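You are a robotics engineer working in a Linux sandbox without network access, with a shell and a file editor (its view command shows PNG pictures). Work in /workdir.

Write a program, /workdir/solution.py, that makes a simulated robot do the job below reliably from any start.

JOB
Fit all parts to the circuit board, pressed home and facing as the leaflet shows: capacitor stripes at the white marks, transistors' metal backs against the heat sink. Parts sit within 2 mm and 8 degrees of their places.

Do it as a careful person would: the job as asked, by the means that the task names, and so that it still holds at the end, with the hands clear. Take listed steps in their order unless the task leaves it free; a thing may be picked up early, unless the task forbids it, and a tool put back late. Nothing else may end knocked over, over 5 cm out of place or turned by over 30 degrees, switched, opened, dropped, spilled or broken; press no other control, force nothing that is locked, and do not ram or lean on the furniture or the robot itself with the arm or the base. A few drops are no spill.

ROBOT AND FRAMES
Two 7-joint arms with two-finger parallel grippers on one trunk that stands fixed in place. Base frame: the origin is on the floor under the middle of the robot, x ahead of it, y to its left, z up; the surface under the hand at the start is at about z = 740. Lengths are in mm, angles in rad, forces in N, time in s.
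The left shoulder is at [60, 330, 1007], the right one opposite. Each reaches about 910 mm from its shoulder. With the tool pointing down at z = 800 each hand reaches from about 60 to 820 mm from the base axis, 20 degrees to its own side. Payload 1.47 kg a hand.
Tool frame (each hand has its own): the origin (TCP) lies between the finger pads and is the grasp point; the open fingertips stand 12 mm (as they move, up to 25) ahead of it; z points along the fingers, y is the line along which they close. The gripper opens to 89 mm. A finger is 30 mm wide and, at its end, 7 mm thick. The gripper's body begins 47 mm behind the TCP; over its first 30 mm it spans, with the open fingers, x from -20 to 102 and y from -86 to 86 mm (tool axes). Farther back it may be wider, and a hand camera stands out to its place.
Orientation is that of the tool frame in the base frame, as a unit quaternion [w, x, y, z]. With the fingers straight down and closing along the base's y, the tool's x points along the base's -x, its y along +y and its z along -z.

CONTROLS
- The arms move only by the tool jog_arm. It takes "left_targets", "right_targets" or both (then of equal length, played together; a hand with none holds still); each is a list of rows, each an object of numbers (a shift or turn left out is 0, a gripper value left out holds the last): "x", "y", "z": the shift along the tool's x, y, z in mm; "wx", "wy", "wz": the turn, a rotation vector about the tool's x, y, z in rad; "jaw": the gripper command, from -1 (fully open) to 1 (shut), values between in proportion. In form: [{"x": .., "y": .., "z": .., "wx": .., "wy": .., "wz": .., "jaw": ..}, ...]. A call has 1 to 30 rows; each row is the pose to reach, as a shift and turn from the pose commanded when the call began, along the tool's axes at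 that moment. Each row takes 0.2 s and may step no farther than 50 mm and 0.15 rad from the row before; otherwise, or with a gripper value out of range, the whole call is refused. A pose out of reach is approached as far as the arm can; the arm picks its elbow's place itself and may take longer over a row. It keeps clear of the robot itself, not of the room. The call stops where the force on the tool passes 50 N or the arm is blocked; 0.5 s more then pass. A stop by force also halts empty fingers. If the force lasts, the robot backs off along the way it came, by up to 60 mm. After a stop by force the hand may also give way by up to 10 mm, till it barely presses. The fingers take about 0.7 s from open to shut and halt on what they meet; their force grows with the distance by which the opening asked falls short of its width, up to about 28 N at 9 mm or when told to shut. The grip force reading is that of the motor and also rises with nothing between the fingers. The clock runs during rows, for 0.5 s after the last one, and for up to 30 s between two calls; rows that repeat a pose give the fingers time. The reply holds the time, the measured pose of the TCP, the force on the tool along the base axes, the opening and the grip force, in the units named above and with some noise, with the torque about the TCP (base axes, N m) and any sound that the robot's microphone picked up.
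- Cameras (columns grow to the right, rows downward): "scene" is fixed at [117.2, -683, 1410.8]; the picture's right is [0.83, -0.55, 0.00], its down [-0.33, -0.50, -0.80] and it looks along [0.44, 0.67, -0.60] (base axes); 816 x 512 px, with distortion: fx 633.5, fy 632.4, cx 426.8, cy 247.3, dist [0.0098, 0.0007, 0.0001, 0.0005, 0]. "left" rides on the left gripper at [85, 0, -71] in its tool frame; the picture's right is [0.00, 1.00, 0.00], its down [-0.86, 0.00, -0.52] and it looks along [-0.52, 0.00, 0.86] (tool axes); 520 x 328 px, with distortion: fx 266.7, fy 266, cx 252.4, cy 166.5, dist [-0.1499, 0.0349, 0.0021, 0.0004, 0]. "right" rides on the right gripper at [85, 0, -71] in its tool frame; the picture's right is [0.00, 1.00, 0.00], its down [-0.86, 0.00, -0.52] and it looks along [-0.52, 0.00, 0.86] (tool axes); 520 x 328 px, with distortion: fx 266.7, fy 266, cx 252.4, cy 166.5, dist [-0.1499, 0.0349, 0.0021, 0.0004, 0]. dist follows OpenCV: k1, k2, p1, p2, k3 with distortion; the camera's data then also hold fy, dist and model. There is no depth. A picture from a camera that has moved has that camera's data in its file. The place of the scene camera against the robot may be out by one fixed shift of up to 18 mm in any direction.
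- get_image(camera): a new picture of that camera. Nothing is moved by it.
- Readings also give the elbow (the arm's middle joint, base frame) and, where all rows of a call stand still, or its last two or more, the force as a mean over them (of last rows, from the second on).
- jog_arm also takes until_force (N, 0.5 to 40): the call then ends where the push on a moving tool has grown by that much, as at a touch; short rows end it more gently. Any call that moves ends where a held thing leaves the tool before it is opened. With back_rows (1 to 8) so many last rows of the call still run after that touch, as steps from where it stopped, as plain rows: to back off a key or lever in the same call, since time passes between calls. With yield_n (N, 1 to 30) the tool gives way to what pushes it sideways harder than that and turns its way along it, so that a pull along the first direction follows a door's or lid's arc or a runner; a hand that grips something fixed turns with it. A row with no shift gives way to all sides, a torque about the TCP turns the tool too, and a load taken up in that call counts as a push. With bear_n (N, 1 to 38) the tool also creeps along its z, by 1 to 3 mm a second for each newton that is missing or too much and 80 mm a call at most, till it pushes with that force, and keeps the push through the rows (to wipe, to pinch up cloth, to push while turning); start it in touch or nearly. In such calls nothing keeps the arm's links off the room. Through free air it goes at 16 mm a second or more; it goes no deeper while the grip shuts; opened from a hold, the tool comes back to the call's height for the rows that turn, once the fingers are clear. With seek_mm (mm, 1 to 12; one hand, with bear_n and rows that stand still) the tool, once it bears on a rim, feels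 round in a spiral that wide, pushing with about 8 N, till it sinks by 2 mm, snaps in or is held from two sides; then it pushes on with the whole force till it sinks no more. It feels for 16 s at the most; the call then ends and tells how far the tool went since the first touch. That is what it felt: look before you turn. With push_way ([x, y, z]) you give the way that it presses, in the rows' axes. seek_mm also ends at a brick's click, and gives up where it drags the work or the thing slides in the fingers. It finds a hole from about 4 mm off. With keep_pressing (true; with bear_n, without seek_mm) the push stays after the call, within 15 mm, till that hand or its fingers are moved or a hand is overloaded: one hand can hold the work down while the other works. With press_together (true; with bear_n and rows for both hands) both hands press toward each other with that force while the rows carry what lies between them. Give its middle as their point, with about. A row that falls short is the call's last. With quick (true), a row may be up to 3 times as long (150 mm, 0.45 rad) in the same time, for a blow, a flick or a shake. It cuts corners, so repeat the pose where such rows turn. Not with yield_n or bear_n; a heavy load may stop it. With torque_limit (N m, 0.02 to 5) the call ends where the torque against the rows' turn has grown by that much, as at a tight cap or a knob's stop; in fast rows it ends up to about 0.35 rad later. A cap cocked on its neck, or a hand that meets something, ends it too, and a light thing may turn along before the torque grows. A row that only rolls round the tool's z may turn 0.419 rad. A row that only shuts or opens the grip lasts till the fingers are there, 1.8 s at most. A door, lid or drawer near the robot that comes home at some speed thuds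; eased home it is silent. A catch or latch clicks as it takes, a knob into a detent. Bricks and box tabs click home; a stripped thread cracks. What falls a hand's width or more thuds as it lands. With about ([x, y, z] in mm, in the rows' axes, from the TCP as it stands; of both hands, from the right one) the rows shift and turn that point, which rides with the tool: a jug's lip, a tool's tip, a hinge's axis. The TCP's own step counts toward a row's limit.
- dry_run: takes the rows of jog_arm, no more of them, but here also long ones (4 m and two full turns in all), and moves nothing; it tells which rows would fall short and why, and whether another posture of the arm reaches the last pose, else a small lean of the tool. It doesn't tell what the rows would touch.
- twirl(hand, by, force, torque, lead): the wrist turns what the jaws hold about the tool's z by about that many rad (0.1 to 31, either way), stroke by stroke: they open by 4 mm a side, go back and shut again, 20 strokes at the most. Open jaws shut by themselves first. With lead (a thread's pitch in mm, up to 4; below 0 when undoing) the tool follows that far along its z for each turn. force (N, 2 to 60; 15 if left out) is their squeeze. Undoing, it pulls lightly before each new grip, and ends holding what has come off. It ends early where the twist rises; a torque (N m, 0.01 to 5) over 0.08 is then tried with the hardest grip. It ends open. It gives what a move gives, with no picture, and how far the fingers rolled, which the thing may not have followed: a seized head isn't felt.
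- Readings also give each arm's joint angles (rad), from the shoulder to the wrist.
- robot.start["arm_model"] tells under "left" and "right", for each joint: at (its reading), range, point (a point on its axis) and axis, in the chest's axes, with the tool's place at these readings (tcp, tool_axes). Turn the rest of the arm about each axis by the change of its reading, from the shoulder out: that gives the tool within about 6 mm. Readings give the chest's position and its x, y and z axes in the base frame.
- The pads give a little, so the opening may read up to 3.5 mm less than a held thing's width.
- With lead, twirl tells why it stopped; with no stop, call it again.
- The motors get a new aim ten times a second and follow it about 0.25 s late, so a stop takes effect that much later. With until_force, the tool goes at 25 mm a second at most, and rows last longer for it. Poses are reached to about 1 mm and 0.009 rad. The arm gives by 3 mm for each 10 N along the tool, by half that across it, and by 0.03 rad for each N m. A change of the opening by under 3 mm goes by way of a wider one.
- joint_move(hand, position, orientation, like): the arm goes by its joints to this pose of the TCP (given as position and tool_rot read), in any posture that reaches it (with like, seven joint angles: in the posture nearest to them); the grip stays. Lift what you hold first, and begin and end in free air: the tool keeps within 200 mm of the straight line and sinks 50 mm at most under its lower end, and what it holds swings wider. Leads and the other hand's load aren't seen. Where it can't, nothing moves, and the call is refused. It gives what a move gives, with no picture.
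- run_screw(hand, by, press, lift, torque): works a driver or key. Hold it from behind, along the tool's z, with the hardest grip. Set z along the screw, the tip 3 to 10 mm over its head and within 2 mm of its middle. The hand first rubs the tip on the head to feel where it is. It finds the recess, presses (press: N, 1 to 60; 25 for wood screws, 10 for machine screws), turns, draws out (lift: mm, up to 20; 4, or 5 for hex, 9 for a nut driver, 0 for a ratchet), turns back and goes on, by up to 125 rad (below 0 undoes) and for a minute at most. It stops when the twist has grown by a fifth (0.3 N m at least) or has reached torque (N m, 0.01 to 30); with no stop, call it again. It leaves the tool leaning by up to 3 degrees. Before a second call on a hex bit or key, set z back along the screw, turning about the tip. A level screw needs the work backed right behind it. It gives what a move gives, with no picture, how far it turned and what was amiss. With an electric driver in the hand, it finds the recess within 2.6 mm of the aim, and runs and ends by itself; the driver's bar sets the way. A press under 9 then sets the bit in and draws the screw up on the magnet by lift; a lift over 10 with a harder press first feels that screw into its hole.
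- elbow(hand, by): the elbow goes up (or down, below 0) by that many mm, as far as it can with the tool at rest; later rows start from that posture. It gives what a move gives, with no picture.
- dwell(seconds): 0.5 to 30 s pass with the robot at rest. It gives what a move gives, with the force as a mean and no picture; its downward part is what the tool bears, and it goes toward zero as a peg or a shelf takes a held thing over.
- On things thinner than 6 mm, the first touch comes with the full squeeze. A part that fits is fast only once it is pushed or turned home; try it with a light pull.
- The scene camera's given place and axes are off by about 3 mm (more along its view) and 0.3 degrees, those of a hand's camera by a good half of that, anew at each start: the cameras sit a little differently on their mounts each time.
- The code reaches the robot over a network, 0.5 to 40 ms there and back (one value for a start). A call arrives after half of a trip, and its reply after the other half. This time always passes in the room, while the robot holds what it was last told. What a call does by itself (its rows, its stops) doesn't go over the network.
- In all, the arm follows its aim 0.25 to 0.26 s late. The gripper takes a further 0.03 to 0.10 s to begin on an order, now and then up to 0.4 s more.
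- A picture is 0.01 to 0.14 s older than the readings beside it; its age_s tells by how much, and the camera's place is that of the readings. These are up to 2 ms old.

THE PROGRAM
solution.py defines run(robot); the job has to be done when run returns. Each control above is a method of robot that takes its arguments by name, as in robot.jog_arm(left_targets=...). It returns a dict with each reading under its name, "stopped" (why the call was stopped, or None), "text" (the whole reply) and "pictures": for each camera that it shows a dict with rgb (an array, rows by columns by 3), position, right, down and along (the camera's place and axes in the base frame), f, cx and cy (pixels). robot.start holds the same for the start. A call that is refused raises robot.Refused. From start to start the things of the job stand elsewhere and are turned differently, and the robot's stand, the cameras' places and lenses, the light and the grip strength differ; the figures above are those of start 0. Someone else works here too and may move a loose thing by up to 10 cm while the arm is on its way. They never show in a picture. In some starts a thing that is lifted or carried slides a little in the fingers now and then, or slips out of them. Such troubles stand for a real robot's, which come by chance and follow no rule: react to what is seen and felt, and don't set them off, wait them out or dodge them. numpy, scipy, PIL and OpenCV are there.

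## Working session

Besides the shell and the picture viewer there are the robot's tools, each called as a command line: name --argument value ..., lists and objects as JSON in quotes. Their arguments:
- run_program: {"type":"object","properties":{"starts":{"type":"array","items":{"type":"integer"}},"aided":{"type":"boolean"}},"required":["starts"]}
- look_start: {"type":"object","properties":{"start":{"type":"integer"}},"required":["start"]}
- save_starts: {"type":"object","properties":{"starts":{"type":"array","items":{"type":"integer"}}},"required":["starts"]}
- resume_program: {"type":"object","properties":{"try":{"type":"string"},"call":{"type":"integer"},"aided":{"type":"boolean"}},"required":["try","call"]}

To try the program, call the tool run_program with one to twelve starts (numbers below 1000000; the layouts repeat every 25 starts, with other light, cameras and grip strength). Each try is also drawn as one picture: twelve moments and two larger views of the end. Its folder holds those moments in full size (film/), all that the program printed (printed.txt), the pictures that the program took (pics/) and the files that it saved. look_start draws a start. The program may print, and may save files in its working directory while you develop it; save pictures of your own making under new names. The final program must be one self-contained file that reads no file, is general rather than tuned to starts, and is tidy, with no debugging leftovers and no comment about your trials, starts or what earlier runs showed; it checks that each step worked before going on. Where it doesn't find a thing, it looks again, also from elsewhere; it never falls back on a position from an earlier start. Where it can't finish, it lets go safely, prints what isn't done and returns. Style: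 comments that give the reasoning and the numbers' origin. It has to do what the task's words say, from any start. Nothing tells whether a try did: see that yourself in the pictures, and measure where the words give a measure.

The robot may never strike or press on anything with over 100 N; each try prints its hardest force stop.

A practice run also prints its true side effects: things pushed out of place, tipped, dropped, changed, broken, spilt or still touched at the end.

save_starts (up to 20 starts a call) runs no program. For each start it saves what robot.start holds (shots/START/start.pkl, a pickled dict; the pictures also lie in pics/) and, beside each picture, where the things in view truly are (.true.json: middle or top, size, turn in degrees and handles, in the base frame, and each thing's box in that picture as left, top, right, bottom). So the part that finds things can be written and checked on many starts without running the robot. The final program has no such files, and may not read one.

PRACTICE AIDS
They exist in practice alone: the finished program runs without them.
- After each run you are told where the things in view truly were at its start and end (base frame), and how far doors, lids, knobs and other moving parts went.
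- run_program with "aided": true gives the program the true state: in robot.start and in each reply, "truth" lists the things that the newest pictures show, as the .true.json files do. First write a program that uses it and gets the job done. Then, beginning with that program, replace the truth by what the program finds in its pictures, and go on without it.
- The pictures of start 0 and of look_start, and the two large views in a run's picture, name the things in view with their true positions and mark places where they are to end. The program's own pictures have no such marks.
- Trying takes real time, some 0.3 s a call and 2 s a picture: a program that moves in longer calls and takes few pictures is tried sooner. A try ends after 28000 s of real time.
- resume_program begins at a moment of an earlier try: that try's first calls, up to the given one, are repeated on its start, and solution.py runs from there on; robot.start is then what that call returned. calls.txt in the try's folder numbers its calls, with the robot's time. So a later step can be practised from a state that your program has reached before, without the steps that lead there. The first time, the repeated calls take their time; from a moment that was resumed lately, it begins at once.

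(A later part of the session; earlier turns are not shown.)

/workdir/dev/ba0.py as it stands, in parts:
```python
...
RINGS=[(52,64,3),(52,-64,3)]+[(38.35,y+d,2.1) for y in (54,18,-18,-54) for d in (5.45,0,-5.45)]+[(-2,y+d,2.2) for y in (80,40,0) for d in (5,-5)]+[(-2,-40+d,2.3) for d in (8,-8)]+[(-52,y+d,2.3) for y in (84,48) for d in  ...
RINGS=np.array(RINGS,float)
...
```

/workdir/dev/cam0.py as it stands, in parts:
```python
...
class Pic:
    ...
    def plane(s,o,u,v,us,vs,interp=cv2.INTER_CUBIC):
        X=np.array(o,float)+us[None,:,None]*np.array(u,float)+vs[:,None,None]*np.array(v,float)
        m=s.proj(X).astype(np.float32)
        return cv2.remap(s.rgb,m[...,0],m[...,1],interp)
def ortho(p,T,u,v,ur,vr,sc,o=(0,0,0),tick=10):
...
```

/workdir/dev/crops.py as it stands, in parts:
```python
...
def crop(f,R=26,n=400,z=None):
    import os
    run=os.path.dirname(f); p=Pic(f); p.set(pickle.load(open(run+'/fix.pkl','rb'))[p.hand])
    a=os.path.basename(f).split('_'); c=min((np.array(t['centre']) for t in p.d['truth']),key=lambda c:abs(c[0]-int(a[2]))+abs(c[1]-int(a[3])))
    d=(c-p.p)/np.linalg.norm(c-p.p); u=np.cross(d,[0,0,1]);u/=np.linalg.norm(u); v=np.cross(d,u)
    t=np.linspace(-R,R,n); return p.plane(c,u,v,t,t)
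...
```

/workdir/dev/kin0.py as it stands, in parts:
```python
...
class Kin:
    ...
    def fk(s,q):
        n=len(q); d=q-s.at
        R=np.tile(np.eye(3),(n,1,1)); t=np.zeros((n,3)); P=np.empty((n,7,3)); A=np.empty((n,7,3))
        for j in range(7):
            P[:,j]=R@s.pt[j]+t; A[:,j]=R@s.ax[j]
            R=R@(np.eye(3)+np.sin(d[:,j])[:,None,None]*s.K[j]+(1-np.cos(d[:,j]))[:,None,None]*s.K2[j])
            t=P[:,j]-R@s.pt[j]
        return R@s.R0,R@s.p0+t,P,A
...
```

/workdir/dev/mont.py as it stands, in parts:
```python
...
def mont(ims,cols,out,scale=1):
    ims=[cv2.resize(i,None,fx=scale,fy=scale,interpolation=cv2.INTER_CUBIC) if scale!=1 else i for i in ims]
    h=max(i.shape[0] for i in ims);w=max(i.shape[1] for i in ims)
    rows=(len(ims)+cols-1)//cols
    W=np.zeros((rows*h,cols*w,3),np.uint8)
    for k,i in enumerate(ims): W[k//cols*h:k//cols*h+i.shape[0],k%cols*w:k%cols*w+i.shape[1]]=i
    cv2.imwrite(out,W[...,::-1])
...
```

View /workdir/start0/pics/000_scene.png

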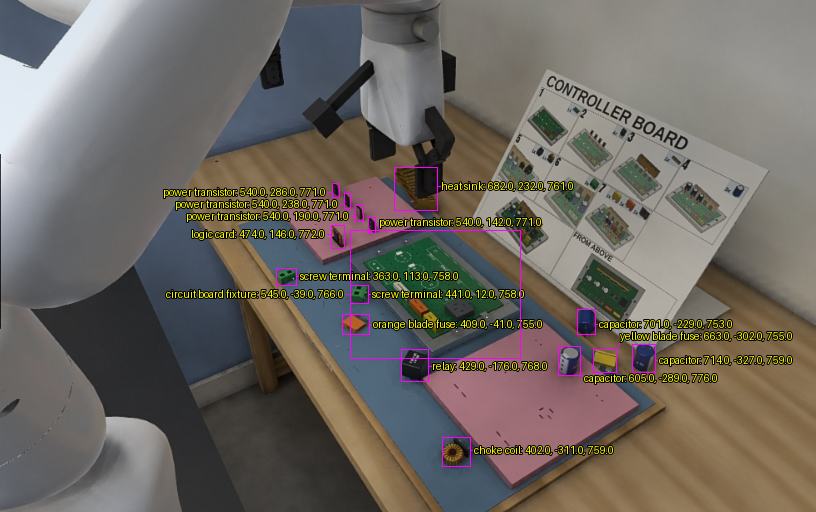

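```bash
cd /workdir; cat dev/ba0.py dev/mont.py dev/crops.py; ls runs/006_start5 runs/006_start10 runs/007_start5 | head -220 | tr '\n' ' '; python3 -c "
import json;d=json.load(open('shots/5/pics/000_scene.true.json'));print(json.dumps(d)[:1500])"
```

```text
import sys,glob; sys.path.insert(0,'/workdir/dev')
from cam0 import *
from scipy.optimize import least_squares
RINGS=[(52,64,3),(52,-64,3)]+[(38.35,y+d,2.1) for y in (54,18,-18,-54) for d in (5.45,0,-5.45)]+[(-2,y+d,2.2) for y in (80,40,0) for d in (5,-5)]+[(-2,-40+d,2.3) for d in (8,-8)]+[(-52,y+d,2.3) for y in (84,48) for d in (6.5,-6.5)]
RINGS=np.array(RINGS,float)
def find(p,X,r,rad):
    st=0.125;us=np.arange(-rad-r-1,rad+r+1.01,st)
    im=p.plane(X,[1,0,0],[0,1,0],us,us).astype(np.float32)[...,[0,2]].mean(2)
    t=np.arange(-r-0.5,r+0.51,st); d=np.hypot(*np.meshgrid(t,t)); tp=cv2.GaussianBlur((0.25+0.75*(d<r)-1.0*(d<r*0.5)).astype(np.float32),(0,0),0.3/st)
    m=cv2.matchTemplate(im,tp,cv2.TM_CCOEFF_NORMED); _,v,_,(i,j)=cv2.minMaxLoc(m)
    if v<0.7 or min(i,j)==0 or max(i,j)==len(m)-1: return None
    di=(m[j,i-1]-m[j,i+1])/(2*(m[j,i-1]+m[j,i+1]-2*v)); dj=(m[j-1,i]-m[j+1,i])/(2*(m[j-1,i]+m[j+1,i]-2*v))
    return p.proj(X+np.array([us[0]-t[0]+(i+di)*st,us[0]-t[0]+(j+dj)*st,0]))
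def shift(p,P):
    st=0.5;c=P.mean(0);us=np.arange(-110,110,st)
    im=p.plane(c,[1,0,0],[0,1,0],us,us).astype(np.float32)[...,[0,2]].mean(2)
    im=np.clip(im-cv2.medianBlur(im.astype(np.uint8),21),0,60)
    tp=np.zeros_like(im)
    for X,r in zip(P,RINGS[:,2]):
        d=np.hypot(us[None]-(X-c)[0],us[:,None]-(X-c)[1]); tp[(d<r)&(d>r*0.5)]=1; tp[d<r*0.5]=-1;tp[(d>r)&(d<r+1)&(tp==0)]=-0.4
    m=cv2.matchTemplate(im,tp[16:-16,16:-16],cv2.TM_CCORR); _,v,_,(i,j)=cv2.minMaxLoc(m)
    return np.array([(i-16)*st,(j-16)*st,0])
def calib(run,c,verbose=True):
    pics=[Pic(f) for f in sorted(glob.glob(run+'/b_*.pkl'))]
    x=np.r_[np.zeros(12),768.6,(RINGS[:,:2]+c).ravel()]
    def pts(x): return np.c_[x[13:].reshape(-1,2),np.full(len(RINGS),x[12])]
    for rad in (2.01,1.5,1):
        obs=[]
        for k,p in enumerate(pics):
            p.set(x[:6] if p.hand=='left' else x[6:12])
            o=[(i,find(p,X,RINGS[i,2],rad)) for i,X in enumerate(pts(x)+(shift(p,pts(x)) if rad>2 else 0))]; o=[a for a in o if a[1] is not None]
            obs.append((np.array([a[0] for a in o],int),np.array([a[1] for a in o]).reshape(-1,2)))
        def res(x):
            r=[]
            for p,(i,u) in zip(pics,obs):
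                p.set(x[:6] if p.hand=='left' else x[6:12]); r.append((p.proj(pts(x)[i])-u).ravel())
            return np.concatenate(r)
        s=least_squares(res,x,loss='soft_l1',f_scale=0.3,x_scale='jac'); x=s.x
        if verbose: print(len(s.fun)//2,s.fun.std(),np.median(abs(s.fun)))
    if verbose:
        print(x[:3].round(2),np.degrees(x[3:6]).round(2),x[6:9].round(2),np.degrees(x[9:12]).round(2),x[12])
        print((x[13:].reshape(-1,2)-c).round(2).tolist())
        k=0
        for p,(i,u) in zip(pics,obs):
            r=s.fun[k:k+2*len(i)].reshape(-1,2);k+=2*len(i); print(p.hand,len(i),r.mean(0).round(2),r.std(0).round(2),end=' | ')
    return {'left':x[:6],'right':x[6:12]},x
if __name__=='__main__':
    for run,c in (('runs/006_start5',[545,-39]),('runs/006_start10',[445,-39])):
        f,x=calib(run,np.array(c)); pickle.dump(f,open(run+'/fix.pkl','wb')); print()
import sys,pickle,cv2,numpy as np
def mont(ims,cols,out,scale=1):
    ims=[cv2.resize(i,None,fx=scale,fy=scale,interpolation=cv2.INTER_CUBIC) if scale!=1 else i for i in ims]
    h=max(i.shape[0] for i in ims);w=max(i.shape[1] for i in ims)
    rows=(len(ims)+cols-1)//cols
    W=np.zeros((rows*h,cols*w,3),np.uint8)
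    for k,i in enumerate(ims): W[k//cols*h:k//cols*h+i.shape[0],k%cols*w:k%cols*w+i.shape[1]]=i
    cv2.imwrite(out,W[...,::-1])
if __name__=='__main__':
    cols=int(sys.argv[1]);sc=float(sys.argv[2])
    mont([pickle.load(open(f,'rb'))['rgb'] if f.endswith('pkl') else cv2.imread(f)[...,::-1] for f in sys.argv[3:]],cols,'v/a.png',sc)
from cam0 import *
import glob
def crop(f,R=26,n=400,z=None):
    import os
    run=os.path.dirname(f); p=Pic(f); p.set(pickle.load(open(run+'/fix.pkl','rb'))[p.hand])
    a=os.path.basename(f).split('_'); c=min((np.array(t['centre']) for t in p.d['truth']),key=lambda c:abs(c[0]-int(a[2]))+abs(c[1]-int(a[3])))
    d=(c-p.p)/np.linalg.norm(c-p.p); u=np.cross(d,[0,0,1]);u/=np.linalg.norm(u); v=np.cross(d,u)
    t=np.linspace(-R,R,n); return p.plane(c,u,v,t,t)
if __name__=='__main__':
    fs=[f for g in sys.argv[2:] for f in sorted(glob.glob(g))]
    mont([crop(f,float(sys.argv[1])) for f in fs],4,'/workdir/v/a.png')
runs/006_start10: b_left0.pkl b_left1.pkl b_left2.pkl b_left3.pkl b_left4.pkl b_left5.pkl b_left6.pkl b_left7.pkl b_right0.pkl b_right1.pkl b_right2.pkl b_right3.pkl b_right4.pkl b_right5.pkl b_right6.pkl b_right7.pkl calls.txt film film.png fix.pkl obs.pkl p_capacitor_465_-433_0.pkl p_capacitor_465_-433_1.pkl p_capacitor_465_-433_2.pkl p_capacitor_465_-433_3.pkl p_capacitor_505_-289_0.pkl p_capacitor_505_-289_1.pkl p_capacitor_505_-289_2.pkl p_capacitor_505_-289_3.pkl p_capacitor_599_-223_0.pkl p_capacitor_599_-223_1.pkl p_capacitor_599_-223_2.pkl p_capacitor_599_-223_3.pkl p_card_374_146_0.pkl p_card_374_146_1.pkl p_card_374_146_2.pkl p_card_374_146_3.pkl p_coil_606_-427_0.pkl p_coil_606_-427_1.pkl p_coil_606_-427_2.pkl p_coil_606_-427_3.pkl p_fuse_312_-211_0.pkl p_fuse_312_-211_1.pkl p_fuse_312_-211_2.pkl p_fuse_312_-211_3.pkl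 p_fuse_318_-8_0.pkl p_fuse_318_-8_1.pkl p_fuse_318_-8_2.pkl p_fuse_318_-8_3.pkl p_relay_627_-274_0.pkl p_relay_627_-274_1.pkl p_relay_627_-274_2.pkl p_relay_627_-274_3.pkl p_sink_597_185_0.pkl p_sink_597_185_1.pkl p_sink_597_185_2.pkl p_sink_597_185_3.pkl p_terminal_373_358_0.pkl p_terminal_373_358_1.pkl p_terminal_373_358_2.pkl p_terminal_373_358_3.pkl p_terminal_463_350_0.pkl p_terminal_463_350_1.pkl p_terminal_463_350_2.pkl p_terminal_463_350_3.pkl p_transistor_440_142_0.pkl p_transistor_440_142_1.pkl p_transistor_440_142_2.pkl p_transistor_440_142_3.pkl p_transistor_440_190_0.pkl p_transistor_440_190_1.pkl p_transistor_440_190_2.pkl p_transistor_440_190_3.pkl p_transistor_440_238_0.pkl p_transistor_440_238_1.pkl p_transistor_440_238_2.pkl p_transistor_440_238_3.pkl pics printed.txt solution.py  runs/006_start5: b_left0.pkl b_left1.pkl b_left2.pkl b_left3.pkl b_left4.pkl b_left5.pkl b_left6.pkl b_left7.pkl b_right0.pkl b_right1.pkl b_right2.pkl b_right3.pkl b_right4.pkl b_right5.pkl b_right6.pkl b_right7.pkl calls.txt film film.png fix.pkl obs.pkl p_capacitor_583_-423_0.pkl p_capacitor_583_-423_1.pkl p_capacitor_583_-423_2.pkl p_capacitor_583_-423_3.pkl p_capacitor_605_-229_0.pkl p_capacitor_605_-229_1.pkl p_capacitor_605_-229_2.pkl p_capacitor_605_-229_3.pkl p_capacitor_708_-284_0.pkl p_capacitor_708_-284_1.pkl p_capacitor_708_-284_2.pkl p_capacitor_708_-284_3.pkl p_card_474_146_0.pkl p_card_474_146_1.pkl p_card_474_146_2.pkl p_card_474_146_3.pkl p_coil_389_-61_0.pkl p_coil_389_-61_1.pkl p_coil_389_-61_2.pkl p_coil_389_-61_3.pkl p_fuse_401_-386_0.pkl p_fuse_401_-386_1.pkl p_fuse_401_-386_2.pkl p_fuse_401_-386_3.pkl p_fuse_542_-437_0.pkl p_fuse_542_-437_1.pkl p_fuse_542_-437_2.pkl p_fuse_542_-437_3.pkl p_relay_413_-186_0.pkl p_relay_413_-186_1.pkl p_relay_413_-186_2.pkl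 p_relay_413_-186_3.pkl p_sink_610_211_0.pkl p_sink_610_211_1.pkl p_sink_610_211_2.pkl p_sink_610_211_3.pkl p_terminal_352_44_0.pkl p_terminal_352_44_1.pkl p_terminal_352_44_2.pkl p_terminal_352_44_3.pkl p_terminal_508_342_0.pkl p_terminal_508_342_1.pkl p_terminal_508_342_2.pkl p_terminal_508_342_3.pkl p_transistor_540_142_0.pkl p_transistor_540_142_1.pkl p_transistor_540_142_2.pkl p_transistor_540_142_3.pkl p_transistor_540_190_0.pkl p_transistor_540_190_1.pkl p_transistor_540_190_2.pkl p_transistor_540_190_3.pkl p_transistor_540_238_0.pkl p_transistor_540_238_1.pkl p_transistor_540_238_2.pkl p_transistor_540_238_3.pkl pics printed.txt solution.py  runs/007_start5: calls.txt film film.png grip0.pkl grip1.pkl insp0.pkl insp1.pkl insp2.pkl own0.pkl pics printed.txt solution.py {"time_s": 0.0, "things": [{"name": "power transistor", "centre": [540.0, 286.0, 771.0], "size": [16.0, 5.0, 33.0], "yaw": -90.0, "tilt": 0, "foot_top_z": [755.0, 788.0], "box": [368, 167, 374, 181]}, {"name": "power transistor", "centre": [540.0, 238.0, 771.0], "size": [16.0, 5.0, 33.0], "yaw": -90.0, "tilt": 0, "foot_top_z": [755.0, 788.0], "box": [378, 177, 384, 192]}, {"name": "power transistor", "centre": [540.0, 190.0, 771.0], "size": [16.0, 5.0, 33.0], "yaw": 90.0, "tilt": 0, "foot_top_z": [755.0, 788.0], "box": [389, 188, 394, 203]}, {"name": "power transistor", "centre": [540.0, 142.0, 771.0], "size": [16.0, 5.0, 33.0], "yaw": -90.0, "tilt": 0, "foot_top_z": [755.0, 788.0], "box": [399, 198, 405, 214]}, {"name": "heat sink", "centre": [610.0, 211.0, 778.0], "size": [150.0, 20.0, 46.0], "yaw": -90.0, "tilt": 0, "foot_top_z": [755.0, 801.0], "box": [397, 154, 442, 206]}, {"name": "capacitor", "centre": [605.0, -229.0, 776.0], "size": [25.0, 25.0, 38.0], "yaw": -90.0, "tilt": 0, "foot_top_z":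 [757.0, 795.0], "box": [547, 295, 567, 323]}, {"name": "capacitor", "centre": [708.0, -284.0, 759.0], "size": [25.0, 25.0, 38.0], "yaw": 95.0, "tilt": 180, "foot_top_z": [740.0, 778.0], "box": [625, 308, 647, 335]}, {"name": "capacitor", "centre": [583.0, -423.0, 752.0], "size": [25.0, 25.0, 38.0], "yaw": -174.0, "tilt": 90, "foot_top_z": [738.0, 767.0], "box": [625, 408, 660, 440]}, {"name": "choke coil", "centre": [389.0, -61.0, 759.0], "size": [26.0, 16.0, 35.0], "yaw": -145.0, 
```

```bash
cd /workdir; python3 - <<'E'
import re,collections
L=open('truth.txt').read().split('--- start ')[1:]
d=collections.defaultdict(list)
for s in L:
    ls=s.strip().split('\n'); n=int(ls[0].split()[0])
    rows=[]
    for l in ls[1:]:
        m=re.match(r'(.{18}) \[(.*?)\] \[(.*?)\] (\S+) (\S+)',l)
        rows.append((m[1].strip(),eval(m[2]),int(m[4]),int(m[5])))
    card=[r for r in rows if r[0]=='logic card'][0][1]; bx,by=card[0]+71,card[1]-185
    for r in rows:
        if r[0] in('logic card','power transistor') or 'board' in r[0] or 'boa' in r[0]: continue
        d[r[0]].append(f"{n}:({r[1][0]-bx},{r[1][1]-by},{r[1][2]}|{r[2]},{r[3]})")
    print(n,(bx,by),end=' ')
print()
for k,v in d.items(): print(k,' '.join(v))
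E
```

```text
0 (545, -39) 1 (645, -89) 2 (595, 61) 3 (595, -39) 4 (545, 11) 5 (545, -39) 6 (445, -39) 7 (545, 61) 8 (445, -39) 9 (495, 11) 10 (445, -39) 11 (495, 11) 12 (595, 11) 13 (595, 11) 14 (545, -89) 15 (545, -39) 16 (545, 61) 17 (545, -39) 18 (445, -39) 19 (495, 11) 20 (545, -39) 21 (545, 61) 22 (695, 61) 23 (645, -39) 24 (445, 61) 
capacitor 0:(60,-250,776|0,0) 0:(156,-190,753|135,90) 0:(169,-288,759|110,180) 1:(60,-250,776|0,0) 1:(60,-190,776|-90,0) 1:(103,-407,752|179,90) 2:(148,-270,757|-35,29) 2:(150,-299,759|-6,180) 2:(180,-107,752|-88,90) 3:(78,-396,753|-65,90) 3:(147,-283,757|109,26) 3:(181,-182,753|79,90) 4:(69,-392,758|126,38) 4:(179,-188,752|69,90) 4:(210,-243,753|6,90) 5:(38,-384,752|-174,90) 5:(60,-190,776|-90,0) 5:(163,-245,759|95,180) 6:(129,-423,753|100,90) 6:(152,-172,759|-122,180) 6:(180,-284,753|135,90) 7:(84,-139,763|-97,90) 7:(147,-274,758|-103,54) 7:(190,-160,753|-174,90) 8:(152,-283,753|-174,90) 8:(176,-154,753|86,90) 8:(184,-326,753|-145,90) 9:(21,-385,753|-130,90) 9:(123,-277,764|-175,90) 9:(160,-207,753|-166,90) 10:(20,-394,752|103,90) 10:(60,-250,776|0,0) 10:(154,-184,753|-93,90) 11:(55,-214,776|-78,0) 11:(143,-301,760|-21,121) 11:(161,-347,759|65,180) 12:(95,-392,752|-14,90) 12:(166,-274,753|-81,90) 12:(170,-192,752|-35,90) 13:(60,-190,776|-90,0) 13:(71,-401,752|-166,90) 13:(110,-187,763|166,90) 14:(60,-250,776|0,0) 14:(62,-419,753|125,90) 14:(113,-199,763|17,90) 15:(125,-294,770|-158,10) 15:(128,-327,768|177,26) 15:(148,-224,752|-90,90) 16:(126,-120,764|168,90) 16:(161,-233,752|164,90) 16:(188,-287,753|-177,90) 17:(60,-190,776|-90,0) 17:(105,-417,753|-144,90) 17:(169,-267,759|-108,180) 18:(125,-387,759|19,180) 18:(127,-138,764|-157,90) 18:(151,-254,752|-104,90) 19:(23,-408,753|-12,90) 19:(60,-190,776|-90,0) 19:(168,-304,753|91,90) 20:(60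,-310,776|90,0) 20:(153,-132,752|-139,90) 20:(174,-228,753|-134,90) 21:(60,-250,776|0,0) 21:(87,-407,753|46,90) 21:(160,-148,753|-91,90) 22:(60,-250,776|0,0) 22:(60,-190,776|-90,0) 22:(78,-379,753|11,90) 23:(102,-415,753|9,90) 23:(167,-280,752|110,90) 23:(168,-243,752|-93,90) 24:(59,-166,777|90,0) 24:(158,-298,752|153,90) 24:(180,-322,752|-83,90)
choke coil 0:(-143,-272,759|99,93) 1:(-123,-249,766|108,61) 2:(-128,-172,764|-98,58) 3:(-165,-29,759|135,93) 4:(-53,-401,748|-53,93) 5:(-156,-22,759|-145,93) 6:(220,-140,753|-36,86) 7:(-146,-240,759|36,93) 8:(-145,-61,759|45,93) 9:(-99,-68,759|-150,93) 10:(161,-388,748|-117,93) 11:(-134,-285,759|144,93) 12:(144,0,754|113,67) 13:(-150,-321,759|86,93) 14:(145,-317,754|132,74) 15:(-152,33,759|71,93) 16:(-98,-76,759|128,93) 17:(-148,-314,759|146,93) 18:(-143,-245,759|-41,93) 19:(-158,-235,759|79,93) 20:(-114,-13,759|140,93) 21:(-138,-16,760|9,85) 22:(-101,-392,748|167,93) 23:(-127,26,759|-107,93) 24:(187,-62,756|27,141)
heat sink 0:(137,271,761|74,104) 1:(168,228,750|-90,90) 2:(154,287,751|92,94) 3:(134,271,761|-99,90) 4:(136,302,761|108,104) 5:(65,250,778|-90,0) 6:(65,250,778|-90,0) 7:(149,253,758|-101,103) 8:(83,309,778|138,0) 9:(65,250,778|-90,0) 10:(152,224,757|-94,110) 11:(147,211,758|80,104) 12:(149,309,758|-108,78) 13:(147,221,757|91,109) 14:(152,238,751|-90,94) 15:(65,250,778|-90,0) 16:(65,250,778|-90,0) 17:(65,250,778|-90,0) 18:(159,212,763|90,180) 19:(189,273,750|69,90) 20:(65,250,778|-90,0) 21:(65,250,778|-90,0) 22:(65,250,778|-90,0) 23:(152,273,757|96,104) 24:(65,250,778|-90,0)
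orange blade fuse 0:(-136,-2,755|-73,87) 1:(111,-149,755|87,87) 2:(112,-198,755|101,87) 3:(-65,-385,744|57,87) 4:(146,-62,749|-89,57) 5:(-144,-347,755|30,87) 6:(40,-398,744|92,87) 7:(-127,-1,755|-80,87) 8:(107,-163,760|103,109) 9:(-24,-385,744|137,87) 10:(-133,-172,755|-106,87) 11:(117,-178,755|-100,87) 12:(-64,-386,744|-4,87) 13:(144,-143,751|97,118) 14:(-151,-292,755|23,87) 15:(39,-382,744|85,87) 16:(-165,-298,755|-21,87) 17:(158,-325,744|-3,87) 18:(144,-193,751|7,90) 19:(-152,-11,755|121,87) 20:(158,-266,744|35,87) 21:(-174,-328,755|129,87) 22:(129,-367,752|-22,111) 23:(-183,-258,755|17,87) 24:(143,-228,751|11,92)
relay 0:(-116,-137,768|-145,0) 1:(120,-259,768|-18,0) 2:(-143,-60,768|81,0) 3:(-142,-300,768|48,0) 4:(-183,-124,768|-95,0) 5:(-132,-147,768|170,0) 6:(-163,-109,768|-88,0) 7:(23,-398,754|-15,90) 8:(-185,-153,768|22,0) 9:(-147,-285,768|-79,0) 10:(182,-235,754|139,90) 11:(181,-298,754|-136,90) 12:(-131,-234,769|72,9) 13:(-36,-408,754|69,90) 14:(-160,-118,768|33,0) 15:(-172,-262,768|-15,0) 16:(31,-421,754|175,90) 17:(116,-194,768|2,0) 18:(162,-107,757|27,0) 19:(159,-52,757|-34,0) 20:(-177,-161,768|-166,0) 21:(121,-283,765|-29,90) 22:(108,-182,769|105,8) 23:(-128,-86,768|-78,0) 24:(-162,-419,754|-69,90)
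screw terminal 0:(-182,152,758|5,90) 0:(-104,51,758|-134,90) 1:(-174,291,758|-17,90) 1:(-99,121,758|-111,90) 2:(-132,85,758|31,90) 2:(109,391,747|-132,90) 3:(-48,374,747|-169,90) 3:(60,140,758|-7,90) 4:(-140,-29,758|97,90) 4:(119,166,758|176,90) 5:(-193,83,758|90,90) 5:(-37,381,747|-98,90) 6:(-158,390,747|160,90) 6:(152,270,750|69,52) 7:(-158,239,758|-17,90) 7:(-148,53,758|103,90) 8:(-148,182,758|136,90) 8:(112,181,758|71,90) 9:(-150,336,763|-90,180) 9:(-102,59,758|-161,90) 10:(-72,397,747|90,90) 10:(18,389,747|-68,90) 11:(-159,53,758|-111,90) 11:(-139,331,758|83,90) 12:(-123,79,758|151,90) 12:(-60,374,747|166,90) 13:(-145,333,758|173,90) 13:(-41,382,753|20,90) 14:(-183,114,758|128,90) 14:(-144,-16,758|-102,90) 15:(-154,341,758|126,90) 15:(168,224,747|-71,90) 16:(-158,196,758|-66,90) 16:(151,59,747|-105,90) 17:(-166,210,758|-13,90) 17:(-161,109,758|-31,90) 18:(-196,210,758|55,90) 18:(-29,396,747|-29,90) 19:(-126,259,763|-107,3) 19:(102,76,758|46,90) 20:(-150,55,758|79,90) 20:(129,239,763|90,180) 21:(-84,431,747|-23,90) 21:(165,226,747|-43,90) 22:(-171,226,758|-136,90) 22:(-162,288,758|-134,90) 23:(-88,413,747|-41,90) 23:(46,391,747|129,90) 24:(-149,216,758|23,90) 24:(-132,257,761|-74,50)
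yellow blade fuse 0:(118,-263,755|125,87) 1:(-144,58,755|-47,87) 2:(24,-383,744|-31,87) 3:(150,-376,744|36,87) 4:(-142,-210,755|-18,87) 5:(-3,-398,744|-94,87) 6:(127,-234,755|19,87) 7:(130,72,755|-98,87) 8:(-108,49,755|-123,87) 9:(-170,10,755|-139,87) 10:(-127,31,755|-110,87) 11:(-138,-126,755|145,87) 12:(40,-387,744|-173,87) 13:(-143,-67,755|-165,87) 14:(112,-99,755|44,87) 15:(-112,30,755|-148,87) 16:(-183,30,755|-8,87) 17:(-180,-113,755|-52,87) 18:(-174,-2,755|-52,87) 19:(178,-263,744|56,87) 20:(-137,-199,755|-103,87) 21:(-135,-49,755|-42,87) 22:(-128,73,755|-102,87) 23:(112,-344,755|-154,87) 24:(-138,50,755|41,87)
```

```bash
cd /workdir; export PYTHONPATH=/workdir/dev; python3 - <<'E'
from crops import *
fs=sorted(glob.glob('runs/006_start5/p_cap*'))+sorted(glob.glob('runs/006_start5/p_c[o]*'))+sorted(glob.glob('runs/006_start5/p_card*'))+sorted(glob.glob('runs/006_start5/p_fuse*'))+sorted(glob.glob('runs/006_start5/p_relay*'))+sorted(glob.glob('runs/006_start5/p_term*'))+sorted(glob.glob('runs/006_start5/p_transistor_540_1*'))
mont([crop(f,28,200) for f in fs],8,'v/a.png')
E
```

```text
Traceback (most recent call last):
  File "<stdin>", line 1, in <module>
  File "/workdir/dev/crops.py", line 1, in <module>
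    from cam0 import *
  File "/workdir/dev/cam0.py", line 1, in <module>
    import numpy as np, cv2, pickle, sys
ModuleNotFoundError: No module named 'cv2'
```

View /workdir/v/a.png

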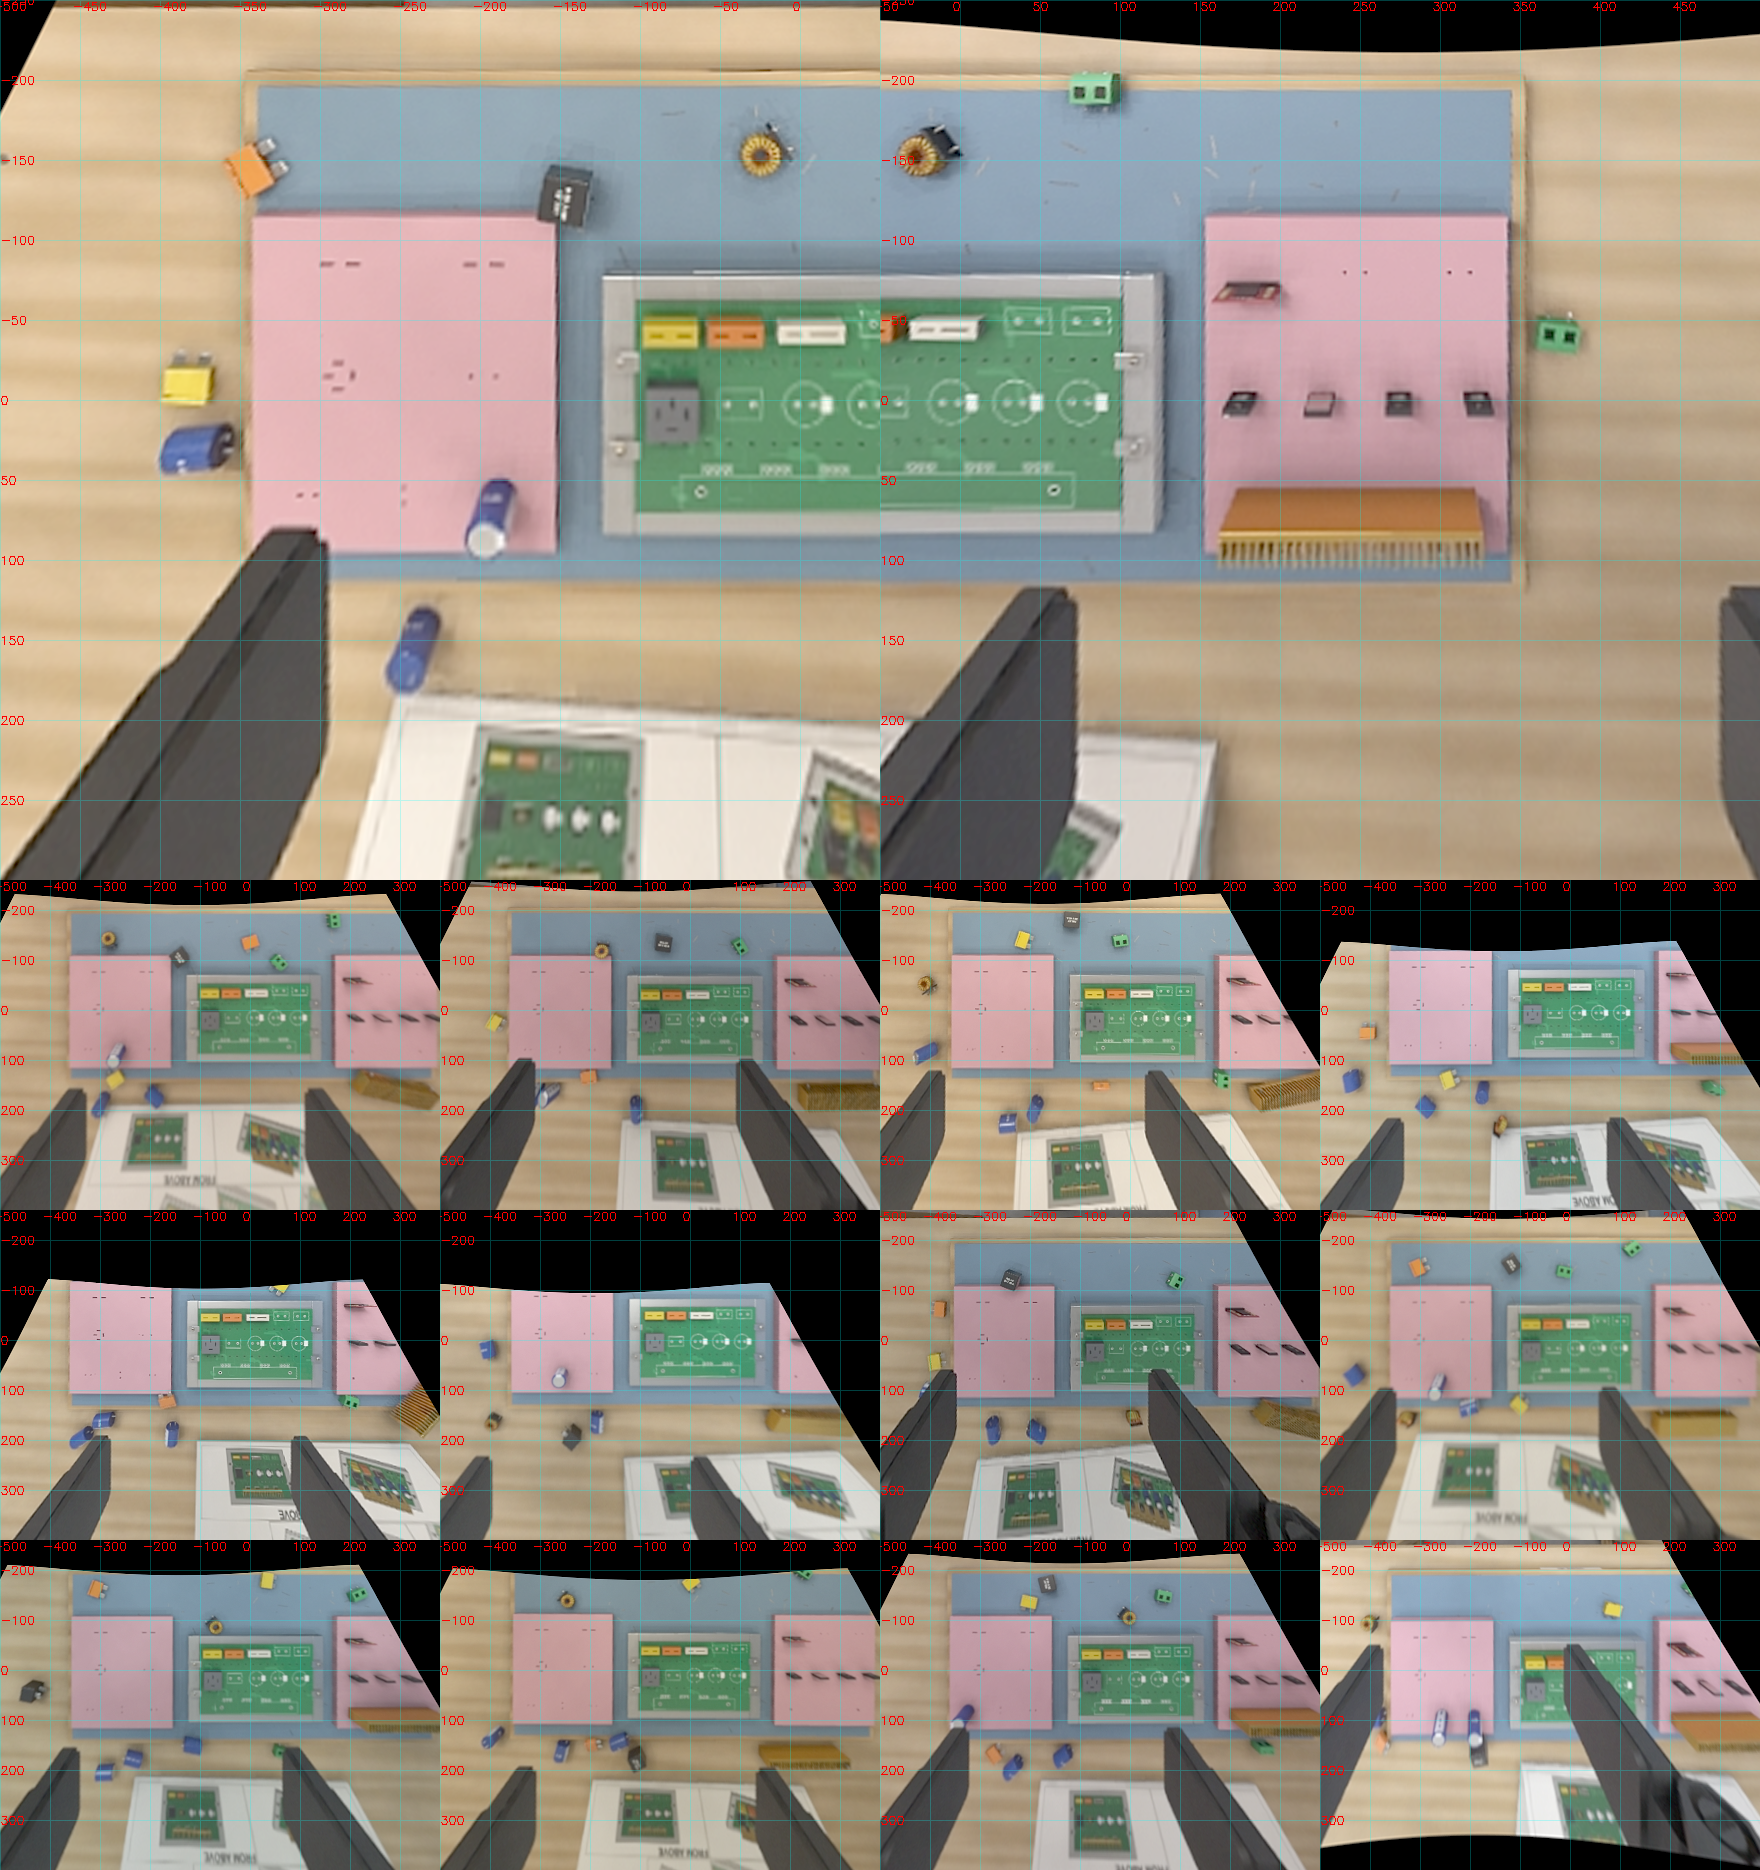

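```bash
cd /workdir; echo $PYTHONPATH; python3 - <<'E'
import sys; sys.path.insert(0,'dev')
from crops import *
fs=sorted(glob.glob('runs/006_start5/p_cap*'))+sorted(glob.glob('runs/006_start5/p_c[o]*'))+sorted(glob.glob('runs/006_start5/p_card*'))+sorted(glob.glob('runs/006_start5/p_fuse*'))+sorted(glob.glob('runs/006_start5/p_relay*'))+sorted(glob.glob('runs/006_start5/p_term*'))+sorted(glob.glob('runs/006_start5/p_transistor_540_1*'))
mont([crop(f,28,200) for f in fs],8,'v/a.png')
E
```

```text
(no output)
```

View /workdir/v/a.png

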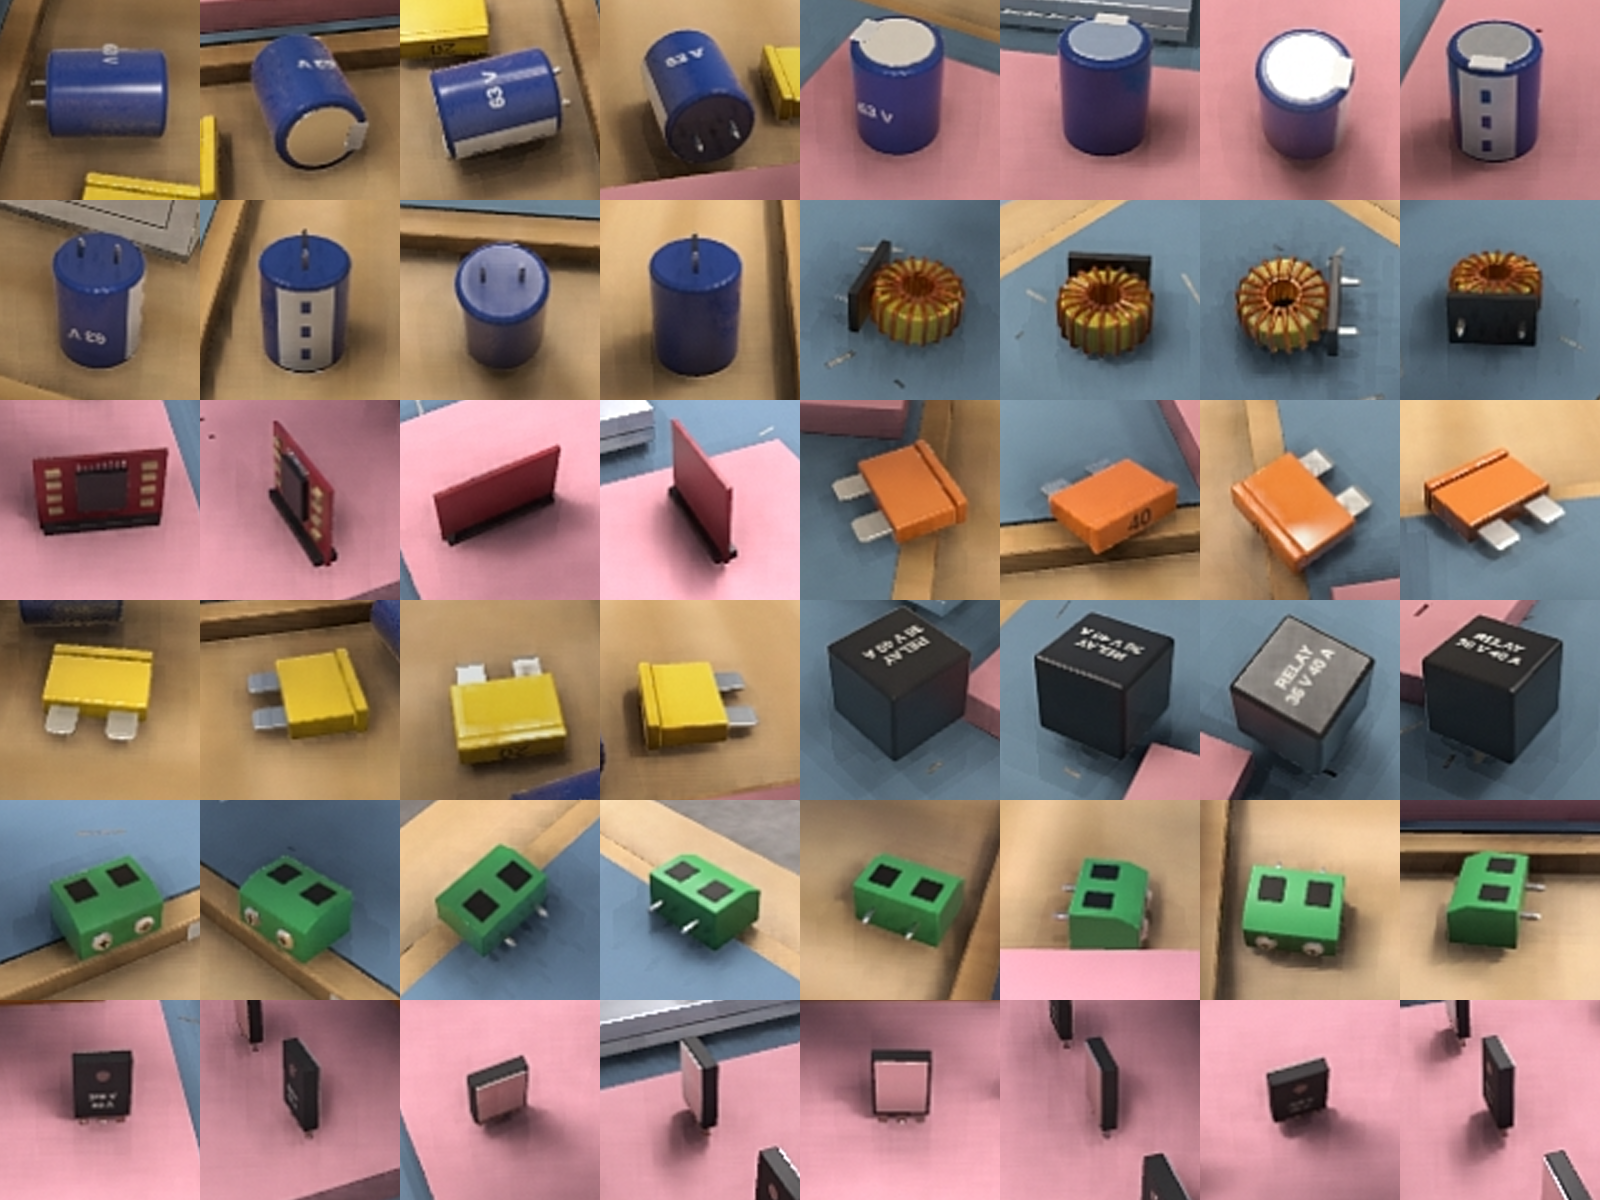

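```bash
cd /workdir; python3 - <<'E'
import sys; sys.path.insert(0,'dev')
from cam0 import *
from kin0 import Kin
import glob
np.set_printoptions(suppress=True,precision=2,linewidth=150)
st=pickle.load(open('shots/5/start.pkl','rb'))
for h in ('left','right'):
    k=Kin(st,h); R,p,P,A=k.fk(np.array([[0,0.2,0,1.3,0,1.1,0.]])); print(P[0].round(0).tolist(),A[0].round(2).tolist(),p[0]); print(k.rng.tolist())
print(st['pictures']['left'].keys(), st['pictures']['left']['position'],st['pictures']['left']['right'])
import json
for s in (0,5,22,7):
    d=json.load(open(f'shots/{s}/pics/000_scene.true.json'))
    print([t for t in d['things'] if 'leaf' in t['name'] or 'job' in t['name']], [k for k in d if k!='things'])
ims=[]
run='runs/006_start5'; fix=pickle.load(open(run+'/fix.pkl','rb'))
for f in sorted(glob.glob(run+'/b_right*.pkl'))[:1]:
    p=Pic(f,fix['right']); T=np.eye(4); T[:3,3]=np.array([545,-39,768.6])+[1.17,1.39,1.74]
    ims.append(ortho(p,T,[0,-1,0],[-1,0,0],(-140,140),(-95,95),5.5,o=(0,0,0)))
mont(ims,1,'v/a.png')
E
```

```text
[[60.0, 330.0, 1007.0], [60.0, 330.0, 1007.0], [118.0, 330.0, 1294.0], [170.0, 330.0, 1284.0], [506.0, 330.0, 1385.0], [506.0, 330.0, 1385.0], [621.0, 330.0, 1341.0]] [[0.0, 0.0, -1.0], [-0.0, 1.0, 0.0], [-0.2, -0.0, -0.98], [-0.0, 1.0, 0.0], [-1.0, -0.0, -0.07], [-0.0, 1.0, 0.0], [-0.52, -0.0, 0.86]] [ 698.09  330.36 1213.02]
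[[-3.05433, 3.05433], [-2.02458, 2.05949], [-3.05433, 3.05433], [-0.05236, 3.15905], [-3.05433, 3.05433], [-1.65806, 3.10669], [-3.05433, 3.05433]]
[[60.0, -330.0, 1007.0], [60.0, -330.0, 1007.0], [118.0, -330.0, 1294.0], [170.0, -330.0, 1284.0], [506.0, -330.0, 1385.0], [506.0, -330.0, 1385.0], [621.0, -330.0, 1341.0]] [[0.0, 0.0, 1.0], [-0.0, 1.0, 0.0], [0.2, 0.0, 0.98], [-0.0, 1.0, -0.0], [1.0, 0.0, 0.07], [-0.0, 1.0, -0.0], [0.52, 0.0, -0.86]] [ 698.28 -329.66 1212.98]
[[-3.05433, 3.05433], [-2.02458, 2.05949], [-3.05433, 3.05433], [-0.05236, 3.15905], [-3.05433, 3.05433], [-1.65806, 3.10669], [-3.05433, 3.05433]]
dict_keys(['position', 'right', 'down', 'along', 'f', 'cx', 'cy', 'fy', 'dist', 'model', 'age_s', 'rgb']) [ 345.1  239.9 1139.7] [-0.  1. -0.]
[] ['time_s']
[] ['time_s']
[{'name': 'controller job board', 'centre': [660.0, 61.0, 751.0], 'size': [720.0, 340.0, 23.0], 'yaw': -90.0, 'tilt': 0, 'foot_top_z': [740.0, 763.0], 'box': [241, 198, 614, 477]}] ['time_s']
[] ['time_s']
```

View /workdir/v/a.png

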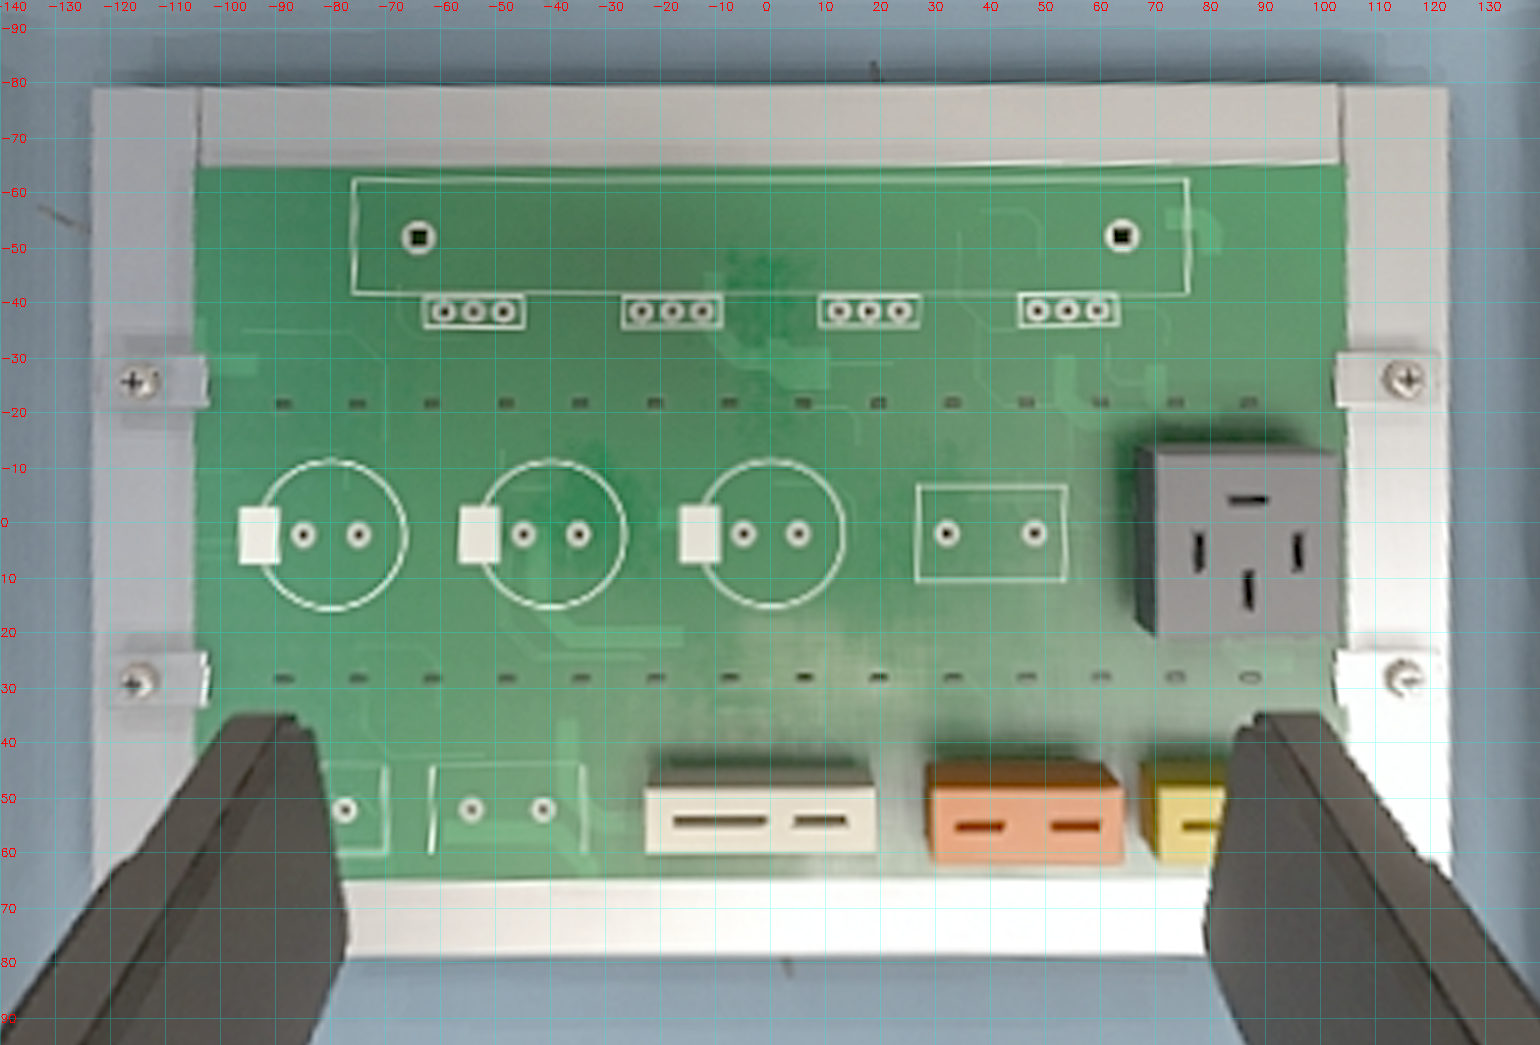

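```bash
cd /workdir; cat > dev/sock.py <<'E'
import sys; sys.path.insert(0,'dev')
from ba0 import *
np.set_printoptions(suppress=True,precision=2,linewidth=150)
P=[]
for run in ('runs/006_start5','runs/006_start10'):
  for f,i,u in pickle.load(open(run+'/obs.pkl','rb')):
    if len(i)<18: continue
    p=Pic(f); d=p.d; K=np.array([[d['f'],0,d['cx']],[0,d['fy'],d['cy']],[0,0,1]])
    X=np.c_[RINGS[i,:2],np.zeros(len(i))]
    ok,r,t=cv2.solvePnP(X,u.astype(float),K,np.array(d['dist'],float),flags=cv2.SOLVEPNP_IPPE); r,t=cv2.solvePnPRefineLM(X,u.astype(float),K,np.array(d['dist'],float),r,t)
    R=cv2.Rodrigues(r)[0]; p.R=R.T; p.p=-R.T@t[:,0]; P.append(p)
print(len(P))
ims=[]
for name,c,h in (('relay',(-2,-83),(13,13)),('card',(-50,2),(3.5,17)),('orange',(-50,-44),(4,14)),('yellow',(-50,-83),(4,14)),('clampL',(26,115),(4,4)),('rim',(72,-102),(5,4))):
    best=[]
    for z in np.arange(0,14,0.25):
        A=np.array([p.plane([*c,z],[0,-1,0],[-1,0,0],np.arange(-h[1],h[1],.25),np.arange(-h[0],h[0],.25)).mean(2).ravel() for p in P]); A-=A.mean(1)[:,None]; A/=np.linalg.norm(A,axis=1)[:,None]+1e-9
        best.append((np.sort((A@A.mean(0)))[-10:].mean(),z,np.argsort(A@A.mean(0))[-10:]))
    v,z,k=max(best,key=lambda b:b[0]); print(name,v,z)
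    T=np.eye(4);T[:3,3]=[*c,z]
    if name in('clampL','rim'): continue
    ims.append(np.median([ortho(P[j],T,[0,-1,0],[-1,0,0],(-22,22),(-18,18),16,tick=4) for j in k],0).astype(np.uint8))
mont(ims,2,'v/a.png')
E
python3 dev/sock.py
```

```text
22
relay 0.8938237306052308 10.75
card 0.8230252397884096 8.5
orange 0.8366594278057937 10.5
yellow 0.8898658710384562 10.5
clampL 0.42325146239558364 3.5
rim 0.47737862447993507 0.0
```

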